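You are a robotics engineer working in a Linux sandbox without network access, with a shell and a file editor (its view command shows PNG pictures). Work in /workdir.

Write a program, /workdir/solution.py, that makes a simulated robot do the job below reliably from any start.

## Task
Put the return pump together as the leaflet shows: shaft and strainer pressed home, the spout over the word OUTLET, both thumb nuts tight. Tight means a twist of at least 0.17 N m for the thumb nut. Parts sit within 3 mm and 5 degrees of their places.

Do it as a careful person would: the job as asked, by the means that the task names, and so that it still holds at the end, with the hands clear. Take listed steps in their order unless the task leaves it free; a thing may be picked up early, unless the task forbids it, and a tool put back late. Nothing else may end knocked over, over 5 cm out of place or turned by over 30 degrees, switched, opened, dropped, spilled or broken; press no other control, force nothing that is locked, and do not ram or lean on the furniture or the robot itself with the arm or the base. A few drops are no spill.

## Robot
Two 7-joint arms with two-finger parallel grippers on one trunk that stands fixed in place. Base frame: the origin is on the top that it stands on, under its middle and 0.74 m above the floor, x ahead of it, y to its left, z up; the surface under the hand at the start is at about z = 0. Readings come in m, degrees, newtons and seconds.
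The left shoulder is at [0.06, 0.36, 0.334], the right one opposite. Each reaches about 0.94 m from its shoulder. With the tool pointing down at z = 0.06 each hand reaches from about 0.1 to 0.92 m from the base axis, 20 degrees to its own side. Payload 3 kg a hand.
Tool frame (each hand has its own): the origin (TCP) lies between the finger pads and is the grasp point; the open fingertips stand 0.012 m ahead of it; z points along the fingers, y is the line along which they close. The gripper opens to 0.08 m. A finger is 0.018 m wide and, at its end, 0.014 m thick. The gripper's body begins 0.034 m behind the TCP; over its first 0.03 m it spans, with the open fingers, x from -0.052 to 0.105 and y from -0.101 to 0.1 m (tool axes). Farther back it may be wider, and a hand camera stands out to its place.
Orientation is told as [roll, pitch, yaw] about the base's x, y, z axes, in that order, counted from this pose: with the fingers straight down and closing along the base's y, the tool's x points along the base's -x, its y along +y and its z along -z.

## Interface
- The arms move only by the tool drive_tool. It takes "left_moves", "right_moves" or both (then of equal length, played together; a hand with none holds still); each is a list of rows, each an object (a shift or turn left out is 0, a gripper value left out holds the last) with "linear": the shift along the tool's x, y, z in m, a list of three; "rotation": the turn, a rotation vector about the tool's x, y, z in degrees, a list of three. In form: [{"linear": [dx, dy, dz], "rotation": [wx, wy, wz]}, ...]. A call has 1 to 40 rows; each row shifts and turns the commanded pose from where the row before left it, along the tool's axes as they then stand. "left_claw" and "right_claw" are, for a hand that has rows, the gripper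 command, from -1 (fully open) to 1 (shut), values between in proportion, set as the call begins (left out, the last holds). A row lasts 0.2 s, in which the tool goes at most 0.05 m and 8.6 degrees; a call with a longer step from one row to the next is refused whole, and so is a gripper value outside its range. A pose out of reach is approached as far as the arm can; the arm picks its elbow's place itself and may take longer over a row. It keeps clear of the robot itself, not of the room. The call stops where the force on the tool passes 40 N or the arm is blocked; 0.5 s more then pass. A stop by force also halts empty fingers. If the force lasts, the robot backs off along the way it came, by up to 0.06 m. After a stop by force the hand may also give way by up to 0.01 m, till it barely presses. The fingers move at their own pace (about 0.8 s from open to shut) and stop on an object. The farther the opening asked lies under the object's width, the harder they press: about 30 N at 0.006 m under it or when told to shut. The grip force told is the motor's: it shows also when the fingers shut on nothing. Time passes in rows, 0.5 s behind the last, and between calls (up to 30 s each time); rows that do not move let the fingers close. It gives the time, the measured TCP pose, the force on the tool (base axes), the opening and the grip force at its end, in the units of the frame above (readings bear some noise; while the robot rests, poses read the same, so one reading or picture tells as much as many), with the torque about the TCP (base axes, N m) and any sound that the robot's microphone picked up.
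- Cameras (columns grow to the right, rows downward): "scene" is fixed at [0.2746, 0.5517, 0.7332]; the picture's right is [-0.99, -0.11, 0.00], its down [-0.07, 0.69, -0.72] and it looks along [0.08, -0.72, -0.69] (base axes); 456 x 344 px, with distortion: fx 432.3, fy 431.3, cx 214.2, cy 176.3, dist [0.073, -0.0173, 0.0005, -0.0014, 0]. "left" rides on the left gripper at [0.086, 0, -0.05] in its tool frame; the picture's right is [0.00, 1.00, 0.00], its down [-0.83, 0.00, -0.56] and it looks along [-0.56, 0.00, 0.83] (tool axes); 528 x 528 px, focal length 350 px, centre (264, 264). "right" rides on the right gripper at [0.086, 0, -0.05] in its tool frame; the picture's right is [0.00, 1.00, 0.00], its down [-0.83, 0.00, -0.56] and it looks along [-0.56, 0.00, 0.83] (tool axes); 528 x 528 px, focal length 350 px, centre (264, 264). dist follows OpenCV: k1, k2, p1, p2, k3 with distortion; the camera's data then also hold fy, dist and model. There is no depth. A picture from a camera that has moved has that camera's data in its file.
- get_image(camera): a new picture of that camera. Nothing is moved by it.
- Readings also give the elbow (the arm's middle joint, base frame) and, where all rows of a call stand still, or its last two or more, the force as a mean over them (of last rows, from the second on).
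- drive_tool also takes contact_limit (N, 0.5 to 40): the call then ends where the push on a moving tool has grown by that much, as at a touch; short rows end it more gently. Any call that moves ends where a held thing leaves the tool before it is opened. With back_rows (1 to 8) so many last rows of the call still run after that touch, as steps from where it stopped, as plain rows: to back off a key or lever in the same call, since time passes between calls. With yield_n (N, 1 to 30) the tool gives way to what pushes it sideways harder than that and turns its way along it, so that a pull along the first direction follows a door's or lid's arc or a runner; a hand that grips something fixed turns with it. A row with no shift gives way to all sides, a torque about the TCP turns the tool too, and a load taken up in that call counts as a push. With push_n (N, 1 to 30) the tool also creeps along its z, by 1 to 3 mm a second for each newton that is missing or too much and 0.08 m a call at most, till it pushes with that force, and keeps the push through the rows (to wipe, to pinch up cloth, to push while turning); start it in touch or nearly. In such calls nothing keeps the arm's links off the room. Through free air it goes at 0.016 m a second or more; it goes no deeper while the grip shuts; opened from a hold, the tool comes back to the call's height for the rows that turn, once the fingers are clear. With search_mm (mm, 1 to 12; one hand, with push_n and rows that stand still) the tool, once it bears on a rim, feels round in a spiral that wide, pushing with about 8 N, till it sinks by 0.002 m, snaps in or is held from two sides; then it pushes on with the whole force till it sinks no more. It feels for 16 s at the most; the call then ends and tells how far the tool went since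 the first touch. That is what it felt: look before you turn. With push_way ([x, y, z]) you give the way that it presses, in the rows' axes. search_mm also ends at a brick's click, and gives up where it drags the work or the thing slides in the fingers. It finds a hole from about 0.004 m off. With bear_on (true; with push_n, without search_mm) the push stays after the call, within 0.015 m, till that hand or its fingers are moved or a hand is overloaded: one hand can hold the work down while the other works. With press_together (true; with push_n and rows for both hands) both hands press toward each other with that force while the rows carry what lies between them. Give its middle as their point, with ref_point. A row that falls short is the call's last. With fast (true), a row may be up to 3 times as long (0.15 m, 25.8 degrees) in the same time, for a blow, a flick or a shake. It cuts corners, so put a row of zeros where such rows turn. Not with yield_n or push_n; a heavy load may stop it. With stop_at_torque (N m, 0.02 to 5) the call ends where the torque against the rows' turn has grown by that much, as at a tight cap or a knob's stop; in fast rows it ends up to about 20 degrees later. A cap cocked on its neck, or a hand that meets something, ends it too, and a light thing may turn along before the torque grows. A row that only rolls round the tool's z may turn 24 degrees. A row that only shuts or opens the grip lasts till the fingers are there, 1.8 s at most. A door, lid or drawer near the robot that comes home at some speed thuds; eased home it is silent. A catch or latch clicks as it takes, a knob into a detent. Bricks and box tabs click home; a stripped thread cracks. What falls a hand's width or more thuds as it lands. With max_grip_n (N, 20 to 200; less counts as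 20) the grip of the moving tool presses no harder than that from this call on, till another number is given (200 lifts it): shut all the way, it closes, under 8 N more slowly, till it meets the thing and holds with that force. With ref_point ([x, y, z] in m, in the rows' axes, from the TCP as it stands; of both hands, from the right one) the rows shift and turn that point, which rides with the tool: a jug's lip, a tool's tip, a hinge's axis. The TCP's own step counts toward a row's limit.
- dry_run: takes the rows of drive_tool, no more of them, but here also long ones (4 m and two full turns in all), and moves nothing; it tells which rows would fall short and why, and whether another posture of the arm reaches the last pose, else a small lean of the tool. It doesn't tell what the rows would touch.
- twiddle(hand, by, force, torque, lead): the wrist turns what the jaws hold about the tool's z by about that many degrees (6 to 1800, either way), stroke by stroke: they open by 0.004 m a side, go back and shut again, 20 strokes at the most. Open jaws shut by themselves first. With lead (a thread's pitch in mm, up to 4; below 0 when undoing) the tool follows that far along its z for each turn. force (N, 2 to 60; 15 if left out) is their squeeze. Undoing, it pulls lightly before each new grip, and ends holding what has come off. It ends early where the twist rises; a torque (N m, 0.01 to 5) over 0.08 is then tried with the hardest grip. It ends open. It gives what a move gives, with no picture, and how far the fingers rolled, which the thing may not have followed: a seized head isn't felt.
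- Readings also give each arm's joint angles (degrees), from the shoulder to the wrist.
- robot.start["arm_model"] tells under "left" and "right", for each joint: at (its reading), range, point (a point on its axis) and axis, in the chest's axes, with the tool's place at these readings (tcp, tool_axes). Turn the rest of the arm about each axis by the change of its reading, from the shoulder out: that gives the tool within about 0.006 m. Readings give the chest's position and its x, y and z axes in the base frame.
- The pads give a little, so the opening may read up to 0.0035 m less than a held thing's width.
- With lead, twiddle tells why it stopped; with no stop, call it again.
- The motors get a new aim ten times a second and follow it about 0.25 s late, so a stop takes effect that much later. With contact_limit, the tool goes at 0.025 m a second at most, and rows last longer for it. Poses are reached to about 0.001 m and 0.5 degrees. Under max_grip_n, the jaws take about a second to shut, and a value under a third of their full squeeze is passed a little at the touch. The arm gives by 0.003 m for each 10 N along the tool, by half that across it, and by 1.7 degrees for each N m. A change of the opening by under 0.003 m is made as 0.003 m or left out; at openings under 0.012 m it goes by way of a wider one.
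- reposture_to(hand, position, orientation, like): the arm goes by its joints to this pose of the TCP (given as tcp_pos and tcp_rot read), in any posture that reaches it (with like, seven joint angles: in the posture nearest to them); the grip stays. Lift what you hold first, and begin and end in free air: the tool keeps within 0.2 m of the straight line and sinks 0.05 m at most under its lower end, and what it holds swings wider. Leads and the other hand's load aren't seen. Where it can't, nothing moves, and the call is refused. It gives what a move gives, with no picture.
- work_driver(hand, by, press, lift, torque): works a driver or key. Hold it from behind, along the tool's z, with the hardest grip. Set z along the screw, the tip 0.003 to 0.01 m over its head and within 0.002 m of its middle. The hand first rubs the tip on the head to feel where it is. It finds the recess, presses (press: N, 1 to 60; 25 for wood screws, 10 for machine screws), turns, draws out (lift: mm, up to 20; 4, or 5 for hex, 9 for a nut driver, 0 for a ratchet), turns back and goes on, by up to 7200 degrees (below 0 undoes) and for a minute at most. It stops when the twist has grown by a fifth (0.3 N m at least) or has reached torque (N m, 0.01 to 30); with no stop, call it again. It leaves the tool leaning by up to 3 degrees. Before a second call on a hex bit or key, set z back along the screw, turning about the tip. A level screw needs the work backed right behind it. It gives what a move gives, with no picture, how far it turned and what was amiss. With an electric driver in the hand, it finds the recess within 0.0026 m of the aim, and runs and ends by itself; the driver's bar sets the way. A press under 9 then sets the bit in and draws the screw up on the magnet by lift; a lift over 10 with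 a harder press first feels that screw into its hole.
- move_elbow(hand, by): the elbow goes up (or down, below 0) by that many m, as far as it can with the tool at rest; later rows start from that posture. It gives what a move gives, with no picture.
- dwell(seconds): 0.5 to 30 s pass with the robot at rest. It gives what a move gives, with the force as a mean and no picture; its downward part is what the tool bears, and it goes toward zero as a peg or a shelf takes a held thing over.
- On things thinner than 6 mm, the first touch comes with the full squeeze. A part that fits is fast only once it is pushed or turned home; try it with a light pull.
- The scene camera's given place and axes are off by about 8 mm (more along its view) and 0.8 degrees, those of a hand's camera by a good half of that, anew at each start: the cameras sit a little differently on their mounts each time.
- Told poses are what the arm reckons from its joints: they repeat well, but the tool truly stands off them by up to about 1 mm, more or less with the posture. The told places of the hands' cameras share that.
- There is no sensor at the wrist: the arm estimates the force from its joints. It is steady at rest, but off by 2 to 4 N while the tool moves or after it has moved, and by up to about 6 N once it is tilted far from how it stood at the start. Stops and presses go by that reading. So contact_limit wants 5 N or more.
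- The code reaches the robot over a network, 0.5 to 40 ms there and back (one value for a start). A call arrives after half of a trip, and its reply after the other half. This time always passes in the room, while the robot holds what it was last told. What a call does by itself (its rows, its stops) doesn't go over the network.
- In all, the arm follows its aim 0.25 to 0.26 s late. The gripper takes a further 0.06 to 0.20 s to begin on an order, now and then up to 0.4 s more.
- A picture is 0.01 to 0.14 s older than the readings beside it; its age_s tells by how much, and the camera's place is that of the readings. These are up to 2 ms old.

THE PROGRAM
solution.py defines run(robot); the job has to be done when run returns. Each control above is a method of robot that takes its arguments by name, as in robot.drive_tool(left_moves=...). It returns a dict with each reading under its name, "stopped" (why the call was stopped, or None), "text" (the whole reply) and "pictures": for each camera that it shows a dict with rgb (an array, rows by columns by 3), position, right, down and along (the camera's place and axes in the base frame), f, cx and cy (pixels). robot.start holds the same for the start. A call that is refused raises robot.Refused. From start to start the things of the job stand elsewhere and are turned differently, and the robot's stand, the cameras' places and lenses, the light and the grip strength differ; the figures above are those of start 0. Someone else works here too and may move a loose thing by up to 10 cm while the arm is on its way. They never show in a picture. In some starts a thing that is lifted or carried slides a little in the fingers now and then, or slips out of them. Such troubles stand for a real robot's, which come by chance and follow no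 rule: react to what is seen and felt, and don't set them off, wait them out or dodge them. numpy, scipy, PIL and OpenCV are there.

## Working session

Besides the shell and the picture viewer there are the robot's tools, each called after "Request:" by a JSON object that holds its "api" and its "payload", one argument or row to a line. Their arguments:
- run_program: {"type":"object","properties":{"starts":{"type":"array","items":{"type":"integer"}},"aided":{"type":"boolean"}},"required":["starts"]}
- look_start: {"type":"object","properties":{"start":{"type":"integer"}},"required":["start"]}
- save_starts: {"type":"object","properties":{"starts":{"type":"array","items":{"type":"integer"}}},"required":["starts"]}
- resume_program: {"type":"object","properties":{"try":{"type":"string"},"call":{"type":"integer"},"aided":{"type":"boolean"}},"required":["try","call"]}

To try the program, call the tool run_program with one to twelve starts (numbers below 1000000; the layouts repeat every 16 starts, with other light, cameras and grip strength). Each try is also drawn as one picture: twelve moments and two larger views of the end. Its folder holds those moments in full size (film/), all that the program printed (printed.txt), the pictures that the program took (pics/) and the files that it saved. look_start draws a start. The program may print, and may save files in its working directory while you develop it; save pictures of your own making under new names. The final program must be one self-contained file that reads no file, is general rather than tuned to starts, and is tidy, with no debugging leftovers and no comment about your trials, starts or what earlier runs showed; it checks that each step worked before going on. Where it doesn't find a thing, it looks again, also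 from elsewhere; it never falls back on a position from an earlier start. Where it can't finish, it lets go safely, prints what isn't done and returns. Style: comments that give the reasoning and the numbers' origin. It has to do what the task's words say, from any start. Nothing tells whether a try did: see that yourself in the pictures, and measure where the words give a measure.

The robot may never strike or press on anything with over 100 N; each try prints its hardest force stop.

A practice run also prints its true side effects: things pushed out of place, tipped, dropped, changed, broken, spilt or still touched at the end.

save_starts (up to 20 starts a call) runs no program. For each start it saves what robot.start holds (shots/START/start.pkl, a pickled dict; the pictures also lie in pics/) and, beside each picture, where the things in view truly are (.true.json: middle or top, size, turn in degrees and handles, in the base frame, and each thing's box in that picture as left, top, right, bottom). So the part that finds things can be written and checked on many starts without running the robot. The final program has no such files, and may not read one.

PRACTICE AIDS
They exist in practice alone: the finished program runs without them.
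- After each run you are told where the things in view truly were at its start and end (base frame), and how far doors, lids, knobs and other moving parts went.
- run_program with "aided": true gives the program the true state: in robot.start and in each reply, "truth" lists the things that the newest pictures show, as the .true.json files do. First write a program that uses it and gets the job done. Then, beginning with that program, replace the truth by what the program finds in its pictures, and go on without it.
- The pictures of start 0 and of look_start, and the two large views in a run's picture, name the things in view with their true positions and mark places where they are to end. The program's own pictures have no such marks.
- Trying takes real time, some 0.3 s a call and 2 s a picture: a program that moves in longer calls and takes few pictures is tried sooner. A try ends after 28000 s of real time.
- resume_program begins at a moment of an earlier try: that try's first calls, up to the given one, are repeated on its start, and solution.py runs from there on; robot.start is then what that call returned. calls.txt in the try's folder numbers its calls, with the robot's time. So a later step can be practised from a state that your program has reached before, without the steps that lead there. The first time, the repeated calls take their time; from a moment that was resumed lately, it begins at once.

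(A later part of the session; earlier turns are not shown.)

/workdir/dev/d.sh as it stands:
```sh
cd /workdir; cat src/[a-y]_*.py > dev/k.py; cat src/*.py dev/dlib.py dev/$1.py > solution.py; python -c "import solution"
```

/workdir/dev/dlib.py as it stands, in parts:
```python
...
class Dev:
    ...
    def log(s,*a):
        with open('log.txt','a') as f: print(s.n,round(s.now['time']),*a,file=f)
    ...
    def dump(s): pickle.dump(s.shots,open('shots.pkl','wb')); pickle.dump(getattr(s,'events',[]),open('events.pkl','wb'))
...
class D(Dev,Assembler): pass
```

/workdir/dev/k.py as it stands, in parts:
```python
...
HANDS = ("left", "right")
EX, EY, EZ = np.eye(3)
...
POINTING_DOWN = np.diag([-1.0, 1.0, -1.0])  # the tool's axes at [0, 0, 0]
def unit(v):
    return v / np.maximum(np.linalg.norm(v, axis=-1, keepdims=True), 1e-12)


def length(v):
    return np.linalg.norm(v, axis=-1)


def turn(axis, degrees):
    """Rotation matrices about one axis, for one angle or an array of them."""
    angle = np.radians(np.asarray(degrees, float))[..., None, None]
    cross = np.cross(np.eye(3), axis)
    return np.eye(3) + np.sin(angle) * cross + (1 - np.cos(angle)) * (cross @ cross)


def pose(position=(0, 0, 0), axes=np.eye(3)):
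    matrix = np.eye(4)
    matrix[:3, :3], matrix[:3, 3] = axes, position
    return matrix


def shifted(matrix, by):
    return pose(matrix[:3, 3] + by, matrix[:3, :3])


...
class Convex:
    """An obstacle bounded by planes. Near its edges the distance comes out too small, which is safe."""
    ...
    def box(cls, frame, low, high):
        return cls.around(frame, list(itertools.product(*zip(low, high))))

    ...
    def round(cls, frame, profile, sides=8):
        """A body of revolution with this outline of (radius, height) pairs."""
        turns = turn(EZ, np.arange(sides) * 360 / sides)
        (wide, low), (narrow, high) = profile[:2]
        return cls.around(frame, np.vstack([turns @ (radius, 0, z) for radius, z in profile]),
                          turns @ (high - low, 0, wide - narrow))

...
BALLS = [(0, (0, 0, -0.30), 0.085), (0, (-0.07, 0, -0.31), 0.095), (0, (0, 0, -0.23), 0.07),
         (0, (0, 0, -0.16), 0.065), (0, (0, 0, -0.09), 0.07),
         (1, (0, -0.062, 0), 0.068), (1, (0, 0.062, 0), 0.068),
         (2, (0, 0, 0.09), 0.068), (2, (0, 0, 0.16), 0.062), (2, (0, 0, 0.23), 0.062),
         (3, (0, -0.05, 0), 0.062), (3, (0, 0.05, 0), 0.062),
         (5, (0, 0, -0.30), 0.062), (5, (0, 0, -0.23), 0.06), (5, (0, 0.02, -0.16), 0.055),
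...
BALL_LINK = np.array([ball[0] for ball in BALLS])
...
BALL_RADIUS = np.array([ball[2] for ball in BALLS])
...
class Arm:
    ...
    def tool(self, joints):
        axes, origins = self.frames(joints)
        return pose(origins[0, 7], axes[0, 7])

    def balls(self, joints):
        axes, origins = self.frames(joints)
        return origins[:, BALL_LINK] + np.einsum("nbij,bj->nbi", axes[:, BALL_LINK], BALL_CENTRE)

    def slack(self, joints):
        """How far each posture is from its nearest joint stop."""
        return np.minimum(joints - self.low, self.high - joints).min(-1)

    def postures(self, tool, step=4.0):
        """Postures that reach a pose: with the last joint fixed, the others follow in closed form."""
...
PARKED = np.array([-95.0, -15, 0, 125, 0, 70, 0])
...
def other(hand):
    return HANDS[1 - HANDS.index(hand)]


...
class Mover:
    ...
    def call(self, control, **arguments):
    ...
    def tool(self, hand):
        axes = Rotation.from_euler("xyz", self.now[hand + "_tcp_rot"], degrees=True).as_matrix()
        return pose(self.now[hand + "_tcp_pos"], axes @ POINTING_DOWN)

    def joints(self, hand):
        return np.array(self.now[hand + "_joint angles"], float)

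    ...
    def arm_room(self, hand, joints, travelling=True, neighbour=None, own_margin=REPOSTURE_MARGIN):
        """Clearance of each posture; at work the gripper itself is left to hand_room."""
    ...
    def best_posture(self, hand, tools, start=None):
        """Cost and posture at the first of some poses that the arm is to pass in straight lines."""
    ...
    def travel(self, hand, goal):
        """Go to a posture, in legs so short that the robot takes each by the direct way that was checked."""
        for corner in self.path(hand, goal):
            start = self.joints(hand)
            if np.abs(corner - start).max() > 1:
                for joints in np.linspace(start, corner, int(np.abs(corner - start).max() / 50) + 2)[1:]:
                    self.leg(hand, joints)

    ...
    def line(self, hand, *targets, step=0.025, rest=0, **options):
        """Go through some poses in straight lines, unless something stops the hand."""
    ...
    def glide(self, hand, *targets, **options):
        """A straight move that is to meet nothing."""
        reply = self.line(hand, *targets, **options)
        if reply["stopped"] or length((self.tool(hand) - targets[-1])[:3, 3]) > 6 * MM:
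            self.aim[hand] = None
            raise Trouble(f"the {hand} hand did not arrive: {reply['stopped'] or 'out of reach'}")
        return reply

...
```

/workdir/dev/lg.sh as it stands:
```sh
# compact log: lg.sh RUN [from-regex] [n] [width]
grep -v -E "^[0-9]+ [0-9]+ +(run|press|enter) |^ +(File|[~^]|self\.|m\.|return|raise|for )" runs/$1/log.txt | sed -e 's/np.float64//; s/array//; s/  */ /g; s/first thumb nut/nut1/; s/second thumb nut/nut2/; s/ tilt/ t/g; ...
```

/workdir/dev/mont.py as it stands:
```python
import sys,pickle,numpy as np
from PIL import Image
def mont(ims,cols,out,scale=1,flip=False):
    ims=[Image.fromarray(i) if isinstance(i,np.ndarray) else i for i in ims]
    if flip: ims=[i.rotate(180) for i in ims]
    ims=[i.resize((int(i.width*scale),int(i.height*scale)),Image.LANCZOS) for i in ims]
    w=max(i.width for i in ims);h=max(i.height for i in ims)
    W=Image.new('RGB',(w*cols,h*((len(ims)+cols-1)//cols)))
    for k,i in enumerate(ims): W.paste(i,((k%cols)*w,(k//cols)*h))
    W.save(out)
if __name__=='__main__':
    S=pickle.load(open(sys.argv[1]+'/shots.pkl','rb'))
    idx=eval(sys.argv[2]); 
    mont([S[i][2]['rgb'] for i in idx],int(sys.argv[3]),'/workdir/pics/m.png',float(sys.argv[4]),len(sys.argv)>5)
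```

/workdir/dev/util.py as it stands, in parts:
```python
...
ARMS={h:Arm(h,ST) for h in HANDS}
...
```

```bash
cd /workdir && sh dev/lg.sh 053_start24 "CHECKPOINT 0" 40 200; grep -E "LEG|TRAVELFAIL" runs/053_start{19,21,23}/log.txt | sed 's/  */ /g' | cut -c1-250; sh dev/lg.sh 053_start21 "CHECKPOINT t2" 16 200
```

```text
140 229 CHECKPOINT 0 cpu 41
140 229 PLAN impeller [ 71. 195.9 32.6] ((2.1), 'right', 'tilt', 15, 'camera down', 'w', 38, '', '', ([288.6, -20.6, 42.3]))
146 239 refit impeller 0.65 est [ 70.1 195.4 32.7] t 0.0 | err [1.9 0.6 0.3] t 0 z [0.0, 0.066] shot 23
150 241 refit impeller 0.0 est [ 69.9 196.7 32.7] t 0.0 | err [-30.9 12.3 1.3] t 7 z [-0.002, 0.07] shot 24
150 241 spot impeller False
156 250 onpump impeller 1 0.0 [ 0. 0. -0.] est [288.6 -20.6 74.3] t 0.0 | err [-286.6 249.6 -58.3] t 82 z [-0.014, 0.046] shot 25
156 250 suspect est [ -0.3 229. 17.1] t 82.0 | err [ 2.3 -0. -1.1] t 82 z [-0.014, 0.046] shot 25
156 250 INSPECT impeller 0.0 est [ -0.3 229. 17.1] t 82.0 | err [ 2.3 -0. -1.1] t 82 z [-0.014, 0.046] shot 25
156 250 suspect est [ 27.3 243. 17.1] t 82.0 | err [-25.3 -14. -1.1] t 82 z [-0.014, 0.046] shot 25
161 261 refit impeller 0.25 est [ 27.4 243.5 17.1] t 82.0 | err [-25.4 -14.5 -1.1] t 82 z [-0.014, 0.046] shot 26
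161 261 INSPECT impeller 0.25 est [ 27.4 243.5 17.1] t 82.0 | err [-25.4 -14.5 -1.1] t 82 z [-0.014, 0.046] shot 26
165 266 onpump impeller 1 0.0 [ 0. 0. -0.] est [288.6 -20.6 74.3] t 0.0 | err [-286.6 249.6 -58.3] t 82 z [-0.014, 0.046] shot 27
165 266 suspect est [ 1.6 228.9 17.1] t 82.0 | err [ 0.4 0.1 -1.1] t 82 z [-0.014, 0.046] shot 27
165 266 INSPECT impeller 0.0 est [ 1.6 228.9 17.1] t 82.0 | err [ 0.4 0.1 -1.1] t 82 z [-0.014, 0.046] shot 27
165 266 suspect est [189.4 188.5 32.5] t 0.0 | err [-187.4 40.5 -16.5] t 82 z [-0.014, 0.046] shot 27
173 277 refit impeller 0.12 est [188.5 188.2 32.5] t 0.0 | err [-186.5 40.8 -16.5] t 82 z [-0.014, 0.046] shot 29
173 277 INSPECT impeller 0.26 est [191.9 185.7 32.4] t 26.8 | err [-189.9 43.3 -16.4] t 82 z [-0.014, 0.046] shot 29
173 277 suspect est [186.9 182.8 17.1] t 82.0 | err [-184.9 46.2 -1.1] t 82 z [-0.014, 0.046] shot 29
179 284 refit impeller 0.29 est [186.7 182.9 17. ] t 79.6 | err [-184.7 46.1 -1. ] t 82 z [-0.014, 0.046] shot 31
179 284 INSPECT impeller 0.34 est [190.6 184.5 17.2] t 69.1 | err [-188.6 44.5 -1.2] t 82 z [-0.014, 0.046] shot 31
186 297 onpump impeller 1 0.0 [ 0. 0. -0.] est [288.6 -20.6 74.3] t 0.0 | err [-286.6 249.6 -58.3] t 82 z [-0.014, 0.046] shot 32
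186 297 suspect est [141. 267.9 17.1] t 82.0 | err [-139. -38.9 -1.1] t 82 z [-0.014, 0.046] shot 32
198 317 refit impeller 0.16 est [142.5 268.2 17.1] t 81.8 | err [-140.5 -39.2 -1.1] t 82 z [-0.014, 0.046] shot 34
198 317 INSPECT impeller 0.16 est [142.5 268.2 17.1] t 81.8 | err [-140.5 -39.2 -1.1] t 82 z [-0.014, 0.046] shot 34
206 332 onpump impeller 1 0.0 [ 0. 0. -0.] est [288.6 -20.6 74.3] t 0.0 | err [-286.6 249.6 -58.3] t 82 z [-0.014, 0.046] shot 35
206 332 suspect est [243.4 38.8 17.1] t 82.0 | err [-241.4 190.2 -1.1] t 82 z [-0.014, 0.046] shot 35
216 355 LEG right 2 from [ 2. -4. 4. 140. -18. 39. -51.] to [ 50. 1. 6. 147. -27. 24. -76.] got [ 28. 2. 29. 146. -28. 24. -76.] other [-92. -15. -3. 125. -1. 70. 1.]
219 357 refit impeller 0.23 est [243.3 36.8 17. ] t 83.5 | err [-241.3 192.2 -1. ] t 82 z [-0.014, 0.046] shot 37
219 357 INSPECT impeller 0.0 est [243.3 36.8 17. ] t 83.5 | err [-241.3 192.2 -1. ] t 82 z [-0.014, 0.046] shot 37
219 357 suspect est [335.5 32. 17.1] t 82.0 | err [-333.5 197. -1.1] t 82 z [-0.014, 0.046] shot 37
228 367 refit impeller 0.35 est [334.5 31.6 17.1] t 82.0 | err [-332.5 197.4 -1.1] t 82 z [-0.014, 0.046] shot 39
228 367 INSPECT impeller 0.0 est [334.5 31.6 17.1] t 82.0 | err [-332.5 197.4 -1.1] t 82 z [-0.014, 0.046] shot 39
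238 386 onpump impeller 1 0.49 [-0.1 -0.1 0.1] est [288.7 -20.9 74.4] t 0.7 | err [-286.7 249.9 -58.4] t 82 z [-0.014, 0.046] shot 40
238 386 suspect est [280.7 -4.2 116. ] t 0.0 | err [-278.7 233.2 -100. ] t 82 z [-0.014, 0.046] shot 40
245 398 refit impeller 0.04 est [280.1 -3.8 116. ] t 0.0 | err [-278.1 232.8 -100. ] t 82 z [-0.014, 0.046] shot 42
245 398 INSPECT impeller 0.0 est [280.1 -3.8 116. ] t 0.0 | err [-278.1 232.8 -100. ] t 82 z [-0.014, 0.046] shot 42
245 398 suspect est [146.4 248.1 17.1] t 82.0 | err [-144.4 -19.1 -1.1] t 82 z [-0.014, 0.046] shot 42
261 426 refit impeller 0.2 est [148.2 248.2 17.1] t 82.4 | err [-146.2 -19.2 -1.1] t 82 z [-0.014, 0.046] shot 44
261 426 INSPECT impeller 0.21 est [145.5 253. 16.3] t 81.6 | err [-143.5 -24. -0.3] t 82 z [-0.014, 0.046] shot 44
261 426 suspect est [317.9 37.6 17.1] t 82.0 | err [-315.9 191.4 -1.1] t 82 z [-0.014, 0.046] shot 44
runs/053_start19/log.txt:144 239 LEG left 2 from [-14. 6. -2. 156. -23. 86. -3.] to [-60. -1. -1. 146. -15. 80. -2.] got [-47. -1. -14. 146. -15. 80. -2.] other [-91. -15. -3. 125. -1. 70. 1.]
runs/053_start19/log.txt:204 352 LEG right 2 from [ 30. 7. -4. 130. 15. 33. -30.] to [-13. -0. -2. 129. 10. 45. -20.] got [ 8. -0. -22. 128. 10. 45. -20.] other [-148. -15. -2. 125. -0. 70. 0.]
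runs/053_start19/log.txt:225 382 TRAVELFAIL right no clear way for the right arm goal [101. 5. -21. 132. -36. 39. 97.] L [ 33.6 7.3 3.1 143.1 -6.3 74.4 -3.6] R [-91.9 -15.1 -2.8 125.1 -0.8 69.9 0.7]
runs/053_start19/log.txt:292 490 LEG right 2 from [ -6. 6. 4. 128. -11. 65. 62.] to [-50. -1. 4. 127. -7. 67. 42.] got [-28. -1. -18. 126. -8. 67. 42.] other [-137. -15. -4. 125. -1. 70. 1.]
runs/053_start19/log.txt:313 526 LEG left 2 from [ 64. 22. 8. 126. -36. 39. -59.] to [ 18. -0. 31. 137. -1. 63. -97.] got [ 43. -0. 5. 138. -2. 62. -96.] other [-129. -15. -4. 125. -1. 70. 1.]
runs/053_start19/log.txt:358 584 LEG right 2 from [-44. -5. 10. 131. 20. 46. -35.] to [ 5. -0. 10. 134. 29. 34. -53.] got [-15. 0. 30. 134. 30. 34. -53.] other [ -85. -29. 88. 160. 67. 96. -174.]
runs/053_start19/log.txt:362 590 LEG right 2 from [ 41. 5. 23. 137. 38. 21. -70.] to [ -4. -1. 15. 133. 25. 37. -47.] got [ 14. -1. -3. 133. 25. 37. -46.] other [ -85. -29. 88. 160. 67. 96. -174.]
runs/053_start19/log.txt:520 846 LEG right 0 from [ 78. -58. -19. 160. -48. 57. 49.] to [ 91. -58. -27. 160. -55. 59. 58.] got [ 78. -58. -20. 160. -48. 57. 49.] other [ 46. 19. 4. 129. -9. 92. -184.]
runs/053_start19/log.txt:520 846 LEG right 1 from [ 73. -60. -17. 158. -48. 60. 45.] to [ 91. -58. -27. 160. -55. 59. 58.] got [ 78. -58. -20. 160. -48. 57. 49.] other [ 46. 19. 4. 129. -9. 92. -184.]
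runs/053_start19/log.txt:520 846 LEG right 2 from [ 63. -65. -13. 155. -46. 66. 36.] to [ 91. -58. -27. 160. -55. 59. 58.] got [ 78. -58. -20. 160. -48. 57. 49.] other [ 46. 19. 4. 129. -9. 92. -184.]
runs/053_start19/log.txt:520 846 TRAVELFAIL right the right hand did not arrive: out of reach goal [119. -51. -41. 166. -64. 53. 79.] L [ 46.5 19.1 3.6 128.7 -9.3 92.1 -184.2] R [ 78.1 -57.6 -19.5 160. -48.2 56.7 49.3]
runs/053_start19/log.txt:826 1262 LEG right 2 from [ 29. 6. -4. 127. 1. 47. -21.] to [-15. 1. -1. 127. 0. 53. -15.] got [ 7. 1. -23. 127. 1. 53. -16.] other [-130. -15. -5. 125. -1. 70. 1.]
runs/053_start19/log.txt:859 1313 LEG left 2 from [ 53. 4. -7. 134. 8. 79. -144.] to [ 65. -1. -30. 144. 3. 83. -176.] got [ 47. -1. -11. 143. 4. 83. -176.] other [-134. -15. -4. 125. -1. 70. 1.]
runs/053_start21/log.txt:109 182 LEG right 2 from [ 53. 26. 8. 107. 44. 56. -118.] to [ 57. 3. -12. 137. 50. 65. -137.] got [ 40. 3. 5. 138. 49. 64. -137.] other [-148. -15. -1. 125. -0. 70. 1.]
runs/053_start21/log.txt:229 359 LEG left 2 from [-97. -7. 0. 130. -4. 60. 4.] to [-53. 1. 8. 136. -8. 50. 6.] got [-66. 1. 21. 136. -8. 50. 6.] other [-92. -15. -3. 125. -1. 70. 0.]
runs/053_start21/log.txt:441 687 LEG right 2 from [ 54. 4. 8. 138. -1. 38. -27.] to [ 11. 1. 1. 147. 18. 59. 20.] got [ 28. 2. -16. 146. 19. 59. 19.] other [-92. -15. -3. 125. -1. 70. 0.]
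runs/053_start21/log.txt:771 1132 LEG left 2 from [ 35. 19. 16. 122. -38. 45. -121.] to [ 34. 2. -1. 131. 9. 73. -139.] got [ 19. 2. 14. 131. 9. 73. -139.] other [-148. -15. -1. 125. -0. 70. 0.]
runs/053_start23/log.txt:170 284 LEG right 2 from [ 64. 20. 12. 119. -4. 40. -48.] to [ 67. 2. -5. 137. 0. 41. -58.] got [ 55. 2. 8. 137. -1. 41. -57.] other [-148. -15. -2. 125. -0. 70. 0.]
runs/053_start23/log.txt:236 380 LEG right 2 from [ 44. 4. 5. 143. -3. 51. -49.] to [ 20. -0. 18. 152. -9. 63. -37.] got [ 38. -0. -0. 152. -9. 63. -37.] other [-148. -15. -2. 125. -0. 70. 0.]
runs/053_start23/log.txt:631 983 LEG right 2 from [ 27. -2. 33. 145. 2. 37. -32.] to [ 48. -2. 11. 145. 1. 36. -31.] got [ 27. -2. 33. 145. 2. 37. -32.] other [-107. -15. -2. 125. -1. 70. 1.]
735 1078 CHECKPOINT t2 cpu 73
735 1078 PLAN strainer [ 280.7 -265. 17.7] ((2.3), 'left', 'tilt', 60, 'camera down', 'w', 36, '', '', ([289.9, 30.3, 116.8]))
745 1098 refit strainer 0.98 est [ 281.5 -265.7 17.8] t 90.1 | err [-0.5 -0.3 0.2] t 90 z [0.0, 0.036] shot 56
749 1101 refit strainer 0.99 est [ 281.2 -265.8 18.2] t 90.1 | err [-0.2 -0.2 -0.2] t 90 z [0.0, 0.036] shot 57
750 1106 ! left [ 275.1 -254.6 22.5] F ('inst', [-0.6, -1.8, -0.8]) T 0.32 gap 0.054 stopped in row 21 (left hand): the arm was blocked; the commanded pose is now the measured 
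751 1107 TAKE gap 0.054
751 1107 TROUBLE strainer the fingers did not get hold of it ['take', 'take']
753 1109 PLAN strainer [ 281.2 -265.8 18.2] ((4.3), 'left', 'tilt', 60, 'camera down', 'w', 36, '', '', ([289.9, 30.3, 116.8]))
756 1112 refit strainer 0.98 est [ 281.6 -265.8 18.3] t 90.1 | err [-0.6 -0.2 -0.3] t 90 z [0.0, 0.036] shot 58
760 1114 refit strainer 0.97 est [ 281.4 -266.3 18.6] t 90.1 | err [-0.4 0.3 -0.6] t 90 z [0.0, 0.036] shot 59
762 1120 shut left 0.0346 [ 274.6 -258.7 20.5]
765 1123 TAKE gap 0.0346
771 1132 LEG left 2 from [ 35. 19. 16. 122. -38. 45. -121.] to [ 34. 2. -1. 131. 9. 73. -139.] got [ 19. 2. 14. 131. 9. 73. -139.] other [-148. -15. -1. 125. -0. 70. 0.]
778 1138 inhand 1 0.8 est [287.7 29.3 164.7] t 0.3 | err [ 0.3 -0.3 0.3] t 0 z [0.143, 0.187] moved(tool) [-1.5 -0.1 1.8] [-0.1 0.1 0.1] pump [ 1.5 0. -0.1] shot 60
782 1145 ENTER True aside [0. 0.] F [ 0.5 -0.1 -0.4] level 122.7 off [ 0.1 -0.1]
791 1159 ! press left [292.7 30.9 147.8] F [-3.26, -0.79, 18.29] T 0.14 gap 0.0344 snap 
```

```bash
cd /workdir/dev && cat > t42.py <<'EOF'
from util import *
def pair(h,q,qo):
    a=ARMS[h].balls(np.array(q,float))[0]; b=ARMS[other(h)].balls(np.array(qo,float))[0]
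    d=length(a[:,None]-b)-BALL_RADIUS[:,None]-BALL_RADIUS; d[BALL_LINK==0]=9
    out=[]
    for k in np.argsort(d.ravel())[:3]:
        i,j=np.unravel_index(k,d.shape); out.append(f'{d[i,j]*1000:.0f}mm {BALLS[i][:2]} vs {BALLS[j][:2]}')
    print(h,np.round(q),ARMS[h].tool(np.array(q,float))[:3,3].round(3),*out,sep='\n    ')
R=[-131,-15,-4,125,-1,70,1]
for q in ([45.3,77.2,68.4,51.2,-63.3,143.6,2.7],[46.9,83.6,79.4,46.1,-73.3,143.9,-3.5],[73,56,0,57,-18,124,-19],[64,59,18,55,-29,128,-12],[57,64,35,54,-39,133,-7]): pair('left',q,R)
L=[46.5,19.1,3.6,128.7,-9.3,92.1,-184.2]
for q in ([78.1,-57.6,-19.5,160,-48.2,56.7,49.3],[91,-58,-27,160,-55,59,58],[119,-51,-41,166,-64,53,79]): pair('right',q,L)
EOF
python t42.py; cd ..; grep -n -B12 -A8 "TRAVELFAIL" runs/053_start19/log.txt | sed 's/  */ /g' | grep -v -E " (run|press|enter) " | cut -c1-220
```

```text
left
    [ 45.  77.  68.  51. -63. 144.   3.]
    [ 0.282 -0.165  0.178]
    59mm (6, (-0.088, 0, -0.03)) vs (1, (0, 0.062, 0))
    80mm (6, (-0.088, 0, 0.02)) vs (1, (0, 0.062, 0))
    81mm (6, (0, 0, 0)) vs (1, (0, 0.062, 0))
left
    [ 47.  84.  79.  46. -73. 144.  -4.]
    [ 0.272 -0.187  0.164]
    52mm (6, (-0.088, 0, -0.03)) vs (1, (0, 0.062, 0))
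    70mm (6, (-0.088, 0, 0.02)) vs (1, (0, 0.062, 0))
    74mm (7, (-0.04, -0.045, -0.12)) vs (0, (0, 0, -0.09))
left
    [ 73  56   0  57 -18 124 -19]
    [ 0.293 -0.167  0.192]
    64mm (6, (0, 0, 0)) vs (1, (0, 0.062, 0))
    65mm (6, (-0.088, 0, -0.03)) vs (1, (0, 0.062, 0))
    76mm (6, (0, 0, 0)) vs (2, (0, 0, 0.09))
left
    [ 64  59  18  55 -29 128 -12]
    [ 0.287 -0.167  0.184]
    59mm (6, (-0.088, 0, -0.03)) vs (1, (0, 0.062, 0))
    63mm (6, (0, 0, 0)) vs (1, (0, 0.062, 0))
    79mm (6, (0, 0, 0)) vs (2, (0, 0, 0.09))
left
    [ 57  64  35  54 -39 133  -7]
    [ 0.272 -0.166  0.175]
    47mm (6, (-0.088, 0, -0.03)) vs (1, (0, 0.062, 0))
    55mm (6, (0, 0, 0)) vs (1, (0, 0.062, 0))
    70mm (6, (-0.088, 0, 0.02)) vs (1, (0, 0.062, 0))
right
    [ 78. -58. -20. 160. -48.  57.  49.]
    [ 0.3   -0.094  0.41 ]
    62mm (7, (0, 0.035, -0.012)) vs (6, (0, 0, 0))
    71mm (7, (0, 0.07, -0.068)) vs (5, (0, 0.02, -0.16))
    77mm (7, (0, 0.07, -0.068)) vs (5, (0, 0, -0.23))
right
    [ 91 -58 -27 160 -55  59  58]
    [ 0.28  -0.068  0.392]
    55mm (7, (0, 0.035, -0.012)) vs (6, (0, 0, 0))
    66mm (7, (-0.04, 0.045, -0.12)) vs (5, (0, 0, -0.23))
    67mm (7, (0, 0.07, -0.068)) vs (5, (0, 0.02, -0.16))
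right
    [119 -51 -41 166 -64  53  79]
    [ 0.145 -0.011  0.282]
    99mm (7, (0, -0.035, -0.012)) vs (7, (-0.04, 0.045, -0.12))
    104mm (7, (0, -0.035, -0.012)) vs (7, (0, 0.07, -0.068))
    107mm (7, (0, -0.07, -0.068)) vs (6, (0, 0, 0))
73-197 323 PRESS True level 41.8
74-202 328 onpump impeller 1 0.95 [-0.6 0.3 -0.6] est [290.8 180. 74.6] tilt 0.4 | true-est [-0.8 -0. -0.6] tilt 0 z [0.041, 0.107] shot 26
75-202 328 CHECKPOINT 1 cpu 44
76-202 328 PLAN seal ring [152.8 471.3 20.4] (np.float64(8.4), 'left', 'tilt', 45, 'camera up', 'w', 5, '', '', array([290.4, 179.3, 113.4]))
77-204 352 LEG right 2 from [ 30. 7. -4. 130. 15. 33. -30.] to [-13. -0. -2. 129. 10. 45. -20.] got [ 8. -0. -22. 128. 10. 45. -20.] other [-148. -15. -2. 125. -0. 70. 0.]
78-210 362 refit seal ring 1.0 est [152.8 471.3 20.5] tilt 0.0 | true-est [0.2 0.7 0.5] tilt 0 z [0.019, 0.023] shot 27
79-214 365 refit seal ring 1.0 est [152.8 471.5 20.6] tilt 0.0 | true-est [0.2 0.5 0.4] tilt 0 z [0.019, 0.023] shot 28
80-216 371 shut left 0.0042 [163.4 496.2 28.9]
81-219 375 TAKE gap 0.0042
82-225 382 inhand 1 0.81 est [292.8 177.2 130.3] tilt 1.0 | true-est [ 0.2 0.8 -0.3] tilt 4 z [0.125, 0.134] moved(tool) [-0.1 0.3 -4.4] [ 0.2 -0.9 0.2] pump [-0.3 0.1 -0.2] shot 29
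83:225 382 TRAVELFAIL right no clear way for the right arm goal [101. 5. -21. 132. -36. 39. 97.] L [ 33.6 7.3 3.1 143.1 -6.3 74.4 -3.6] R [-91.9 -15.1 -2.8 125.1 -0.8 69.9 0.7]
84-232 401 REFUSED reposture_to reposture_to was refused: it found no way there; nothing moved
85-233 404 REFUSED reposture_to reposture_to was refused: it found no way there; nothing moved
86-234 405 ! OOR [ 90.9 -26.2 -23.5 151.6 -59.9 15.7 86. ] ['right hand out of reach, approached as far as the arm can: row 3 (row 3: the arm would meet the other arm; short by 0.004 m and 1.0 degrees)']
87-238 414 inhand 2 0.88 est [292.9 177.3 130.8] tilt 0.8 | true-est [ 0.1 0.7 -0.8] tilt 4 z [0.125, 0.134] moved(tool) [ 0.5 0.6 -4.3] [0.3 0.9 0.3] pump [-0.3 0.1 -0.2] shot 30
--
266-490 808 refit second thumb nut 0.84 est [ 368.9 -191.8 10.8] tilt 78.1 | true-est [0.1 1.8 2.2] tilt 90 z [0.0, 0.025] shot 44
267-494 810 refit second thumb nut 0.67 est [ 368.7 -191.6 10.9] tilt 78.1 | true-est [0.3 1.6 2.1] tilt 90 z [0.0, 0.025] shot 45
268-496 816 shut left 0.0237 [ 371.1 -203.4 14.9]
269-499 819 TAKE gap 0.0237
270-513 833 inhand 1 0.81 est [291.2 132.1 131.8] tilt 8.3 | true-est [ 0.8 -1.1 0.2] tilt 12 z [0.111, 0.152] moved(tool) [ 3.1 -0.1 -2.8] [-0. 8.4 0. ] pump [ 0.1 -0.1 -0.2] shot 46
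271-517 844 REFUSED reposture_to reposture_to was refused: it found no way there; nothing moved
272-518 845 REFUSED reposture_to reposture_to was refused: it found no way there; nothing moved
273-519 846 REFUSED reposture_to reposture_to was refused: it found no way there; nothing moved
274-520 846 ! OOR [ 78.1 -57.6 -19.5 160. -48.2 56.7 49.3] ['right hand out of reach, approached as far as the arm can: row 1 (row 1: the arm would meet the other arm; short by 0.017 m and 1.0 degrees)']
275-520 846 LEG right 0 from [ 78. -58. -19. 160. -48. 57. 49.] to [ 91. -58. -27. 160. -55. 59. 58.] got [ 78. -58. -20. 160. -48. 57. 49.] other [ 46. 19. 4. 129. -9. 92. -184.]
276-520 846 LEG right 1 from [ 73. -60. -17. 158. -48. 60. 45.] to [ 91. -58. -27. 160. -55. 59. 58.] got [ 78. -58. -20. 160. -48. 57. 49.] other [ 46. 19. 4. 129. -9. 92. -184.]
277-520 846 LEG right 2 from [ 63. -65. -13. 155. -46. 66. 36.] to [ 91. -58. -27. 160. -55. 59. 58.] got [ 78. -58. -20. 160. -48. 57. 49.] other [ 46. 19. 4. 129. -9. 92. -184.]
278:520 846 TRAVELFAIL right the right hand did not arrive: out of reach goal [119. -51. -41. 166. -64. 53. 79.] L [ 46.5 19.1 3.6 128.7 -9.3 92.1 -184.2] R [ 78.1 -57.6 -19.5 160. -48.2 56.7 49.3]
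279-531 866 inhand 2 0.92 est [291.8 130.9 131.4] tilt 14.3 | true-est [0.2 0.1 0.6] tilt 12 z [0.111, 0.152] moved(tool) [ 4.7 -0.1 -5.6] [-0. 14.4 0. ] pump [ 0.1 -0.1 -0.2] shot 47
```

```bash
cd /workdir && cat > dev/x11.py <<'EOF'
def run(robot):
    m=D(robot); rng=np.random.default_rng(int(abs(robot.start['left_tcp_pos'][0])*1e4)); out=[]
    m.obstacles['leaflet']=[Convex.box(pose(),(0.42,-0.6,0),(0.8,0.6,0.28)),Convex.box(pose(),(0.05,-0.7,0),(0.8,0.7,0.1))]
    for h in HANDS: m.glide(h,shifted(m.tool(h),EZ*max(0,0.42-m.tool(h)[2,3])))
    for h in HANDS: m.travel(h,PARKED)
    def rand_tool(low,high,lean):
        return pose(rng.uniform(low,high),turn(EZ,rng.uniform(0,360))@turn(EY,rng.uniform(0,lean))@turn(EZ,rng.uniform(0,360))@POINTING_DOWN)
    def closest(h,q,qo,kind):
        a=m.arms[h].balls(q); b=m.arms[other(h)].balls(qo)[0]
        d=length(a[:,:,None]-b)-BALL_RADIUS[:,None]-BALL_RADIUS; d[:,BALL_LINK==0]=9
        return d,a,b
    t0=time.time()
    for rnd in range(26):
        h=HANDS[rnd%2]; o=other(h); side=1 if h=='left' else -1
        try:
            m.travel(h,PARKED)
            if rnd%4<2: qo=np.r_[rng.uniform(-150,-60),PARKED[1:]]
            else:
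                for _ in range(200):
                    qo=m.best_posture(o,[rand_tool((0.2,-0.25,0.17),(0.32,0.25,0.25),50)])[1]
                    if qo is not None and m.arm_room(o,qo)>0.03: break
            m.travel(o,qo)
        except Trouble as e: m.log('setup',e); continue
        qo=m.joints(o); got=0
        for _ in range(3000):
            if got>=9: break
            T=rand_tool((-0.05,-0.6,0.16),(0.42,0.6,0.6),90)
            Q=m.arms[h].postures(T,12.0); Q=Q[(m.arms[h].slack(Q)>15)&(abs(Q[:,2])<50)]
            if not len(Q): continue
            q=Q[rng.integers(len(Q))]
            if m.arm_room(h,q)<0.04: continue
            d,a,b=closest(h,q,qo,0); i,j=np.unravel_index(d[0].argmin(),d[0].shape)
            if not 0.09<d[0,i,j]<0.13 or BALL_LINK[i]<5: continue
            try: m.travel(h,q)
            except Trouble as e: m.log('travel',e); continue
            q0=m.joints(h); way=unit(b[j]-a[0,i]); T=m.tool(h)
            if T[2,3]+way[2]*0.14<0.14: continue
            txt=''
            for k in range(3):
                r=m.line(h,shifted(T,way*0.05*(k+1)),step=0.0125)
                if 'out of reach' in r['text'] or r['stopped']: txt=r['stopped'] or [l for l in r['text'].split('\n') if 'out of reach' in l][0]; break
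                if m.tool(h)[2,3]<0.15: break
            qb=m.joints(h); m.aim[h]=None; m.line(h,T,step=0.03); rep=[]
            if 'other arm' in txt:
                got+=1; q0=m.joints(h)
                for s in np.arange(1,0,-0.12):
                    g=q0+s*(qb-q0); G=m.arms[h].tool(g)
                    try:
                        r=m.call('reposture_to',hand=h,position=G[:3,3].tolist(),orientation=Rotation.from_matrix(G[:3,:3]@POINTING_DOWN).as_euler('xyz',degrees=True).tolist(),like=g.tolist())
                        rep.append((True,g,m.joints(h))); m.aim[h]=None; m.line(h,T,step=0.03); break
                    except Trouble: rep.append((False,g,None))
            out.append((h,qb,m.joints(o),txt,rep)); pickle.dump(out,open('bound.pkl','wb'))
    print(len(out),sum('other arm' in o[3] for o in out))
EOF
sh dev/d.sh x11
```

```text
(no output)
```

Request:
{"api": "run_program", "payload": {
  "starts": [0,4],
  "aided": true
}}

```text
start 0: the program crashed; ended at 2957 s after 1962 calls; force stops 2, the hardest at 49 N; side effects: none; picture: runs/054_start0/film.png
truly, at the start (base frame, m): impeller middle [0.296, 0.044, 0.033], turned -42.0 degrees; orange seal ring middle [0.145, 0.077, 0.021], turned -74.0 degrees; blue pump cover middle [0.142, -0.193, 0.021], turned 61.0 degrees; ceramic shaft middle [0.119, 0.166, 0.051], turned -74.0 degrees; thumb nut middle [0.285, -0.353, 0.013], turned 62.0 degrees; thumb nut middle [0.237, -0.427, 0.013], turned 158.0 degrees; intake strainer middle [0.447, -0.345, 0.018], turned 138.0 degrees; leaflet middle [0.577, -0.037, 0.133], turned -106.0 degrees
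truly, at the end (base frame, m): orange seal ring middle [0.145, 0.077, 0.021], turned -74.0 degrees; blue pump cover middle [0.142, -0.193, 0.021], turned 61.0 degrees; ceramic shaft middle [0.119, 0.166, 0.051], turned -74.0 degrees; thumb nut middle [0.285, -0.353, 0.013], turned 62.0 degrees; thumb nut middle [0.237, -0.427, 0.013], turned 158.0 degrees; intake strainer middle [0.447, -0.345, 0.018], turned 138.0 degrees; leaflet middle [0.577, -0.037, 0.133], turned -106.0 degrees; pump parts holder middle [0.135, 0.11, 0.014], turned -74.0 degrees
Traceback (most recent call last):
  File "solution.py", line 2366, in travel
    try: return super().travel(hand,goal)
                ~~~~~~~~~~~~~~^^^^^^^^^^^
  File "solution.py", line 456, in travel
    self.leg(hand, joints)
    ~~~~~~~~^^^^^^^^^^^^^^
  File "solution.py", line 2371, in leg
    try: return super().leg(hand,joints,halve)
                ~~~~~~~~~~~^^^^^^^^^^^^^^^^^^^
  File "solution.py", line 477, in leg
    raise Trouble(f"the {hand} arm did not arrive: {reply['stopped']}")
<run_path>.Trouble: the right arm did not arrive: None

During handling of the above exception, another exception occurred:

Traceback (most recent call last):
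  File "solution.py", line 2419, in run
    try: m.travel(h,q)
         ~~~~~~~~^^^^^
  File "solution.py", line 2368, in travel
    s.log('  TRAVELFAIL',hand,e,'goal',np.round(goal),'L',s.joints('left'),'R',s.joints('right')); s.event('travelfail',hand,goal,s.joints('left'),s.joints('right'),s.load); raise
                                                                                                   ~~~~~~~^^^^^^^^^^^^^^^^^^^^^^^^^^^^^^^^^^^^^^^^^^^^^^^^^^^^^^^^^^^^^^^^^^
  File "solution.py", line 2301, in event
    def event(s,*a): s.events=getattr(s,'events',[])+[(s.n,len(s.shots))+copy.deepcopy(a)]
                                                               ^^^^^^^
AttributeError: 'D' object has no attribute 'shots'. Did you mean: 'spot'?

start 4: the program crashed; ended at 1507 s after 1005 calls; force stops 0; side effects: none; picture: runs/054_start4/film.png
truly, at the start (base frame, m): impeller middle [0.221, 0.069, 0.033], turned -158.0 degrees; orange seal ring middle [0.128, 0.135, 0.021], turned -83.0 degrees; blue pump cover middle [0.144, -0.094, 0.021], turned 12.0 degrees; ceramic shaft middle [0.118, 0.227, 0.051], turned -83.0 degrees; thumb nut middle [0.203, -0.211, 0.013], turned 101.0 degrees; thumb nut middle [0.216, -0.279, 0.013], turned 35.0 degrees; intake strainer middle [0.35, -0.424, 0.018], turned 14.0 degrees; leaflet middle [0.65, -0.04, 0.133], turned -82.0 degrees
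truly, at the end (base frame, m): impeller middle [0.221, 0.069, 0.033], turned -158.0 degrees; orange seal ring middle [0.128, 0.135, 0.021], turned -83.0 degrees; blue pump cover middle [0.144, -0.094, 0.021], turned 12.0 degrees; ceramic shaft middle [0.118, 0.227, 0.051], turned -83.0 degrees; thumb nut middle [0.203, -0.211, 0.013], turned 101.0 degrees; thumb nut middle [0.216, -0.279, 0.013], turned 35.0 degrees; intake strainer middle [0.35, -0.424, 0.018], turned 14.0 degrees; pump parts holder middle [0.124, 0.17, 0.014], turned -83.0 degrees
Traceback (most recent call last):
  File "solution.py", line 2366, in travel
    try: return super().travel(hand,goal)
                ~~~~~~~~~~~~~~^^^^^^^^^^^
  File "solution.py", line 456, in travel
    self.leg(hand, joints)
    ~~~~~~~~^^^^^^^^^^^^^^
  File "solution.py", line 2371, in leg
    try: return super().leg(hand,joints,halve)
                ~~~~~~~~~~~^^^^^^^^^^^^^^^^^^^
  File "solution.py", line 477, in leg
    raise Trouble(f"the {hand} arm did not arrive: {reply['stopped']}")
<run_path>.Trouble: the left arm did not arrive: None

During handling of the above exception, another exception occurred:

Traceback (most recent call last):
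  File "solution.py", line 2419, in run
    try: m.travel(h,q)
         ~~~~~~~~^^^^^
  File "solution.py", line 2368, in travel
    s.log('  TRAVELFAIL',hand,e,'goal',np.round(goal),'L',s.joints('left'),'R',s.joints('right')); s.event('travelfail',hand,goal,s.joints('left'),s.joints('right'),s.load); raise
                                                                                                   ~~~~~~~^^^^^^^^^^^^^^^^^^^^^^^^^^^^^^^^^^^^^^^^^^^^^^^^^^^^^^^^^^^^^^^^^^
  File "solution.py", line 2301, in event
    def event(s,*a): s.events=getattr(s,'events',[])+[(s.n,len(s.shots))+copy.deepcopy(a)]
                                                               ^^^^^^^
AttributeError: 'D' object has no attribute 'shots'. Did you mean: 'spot'?
```

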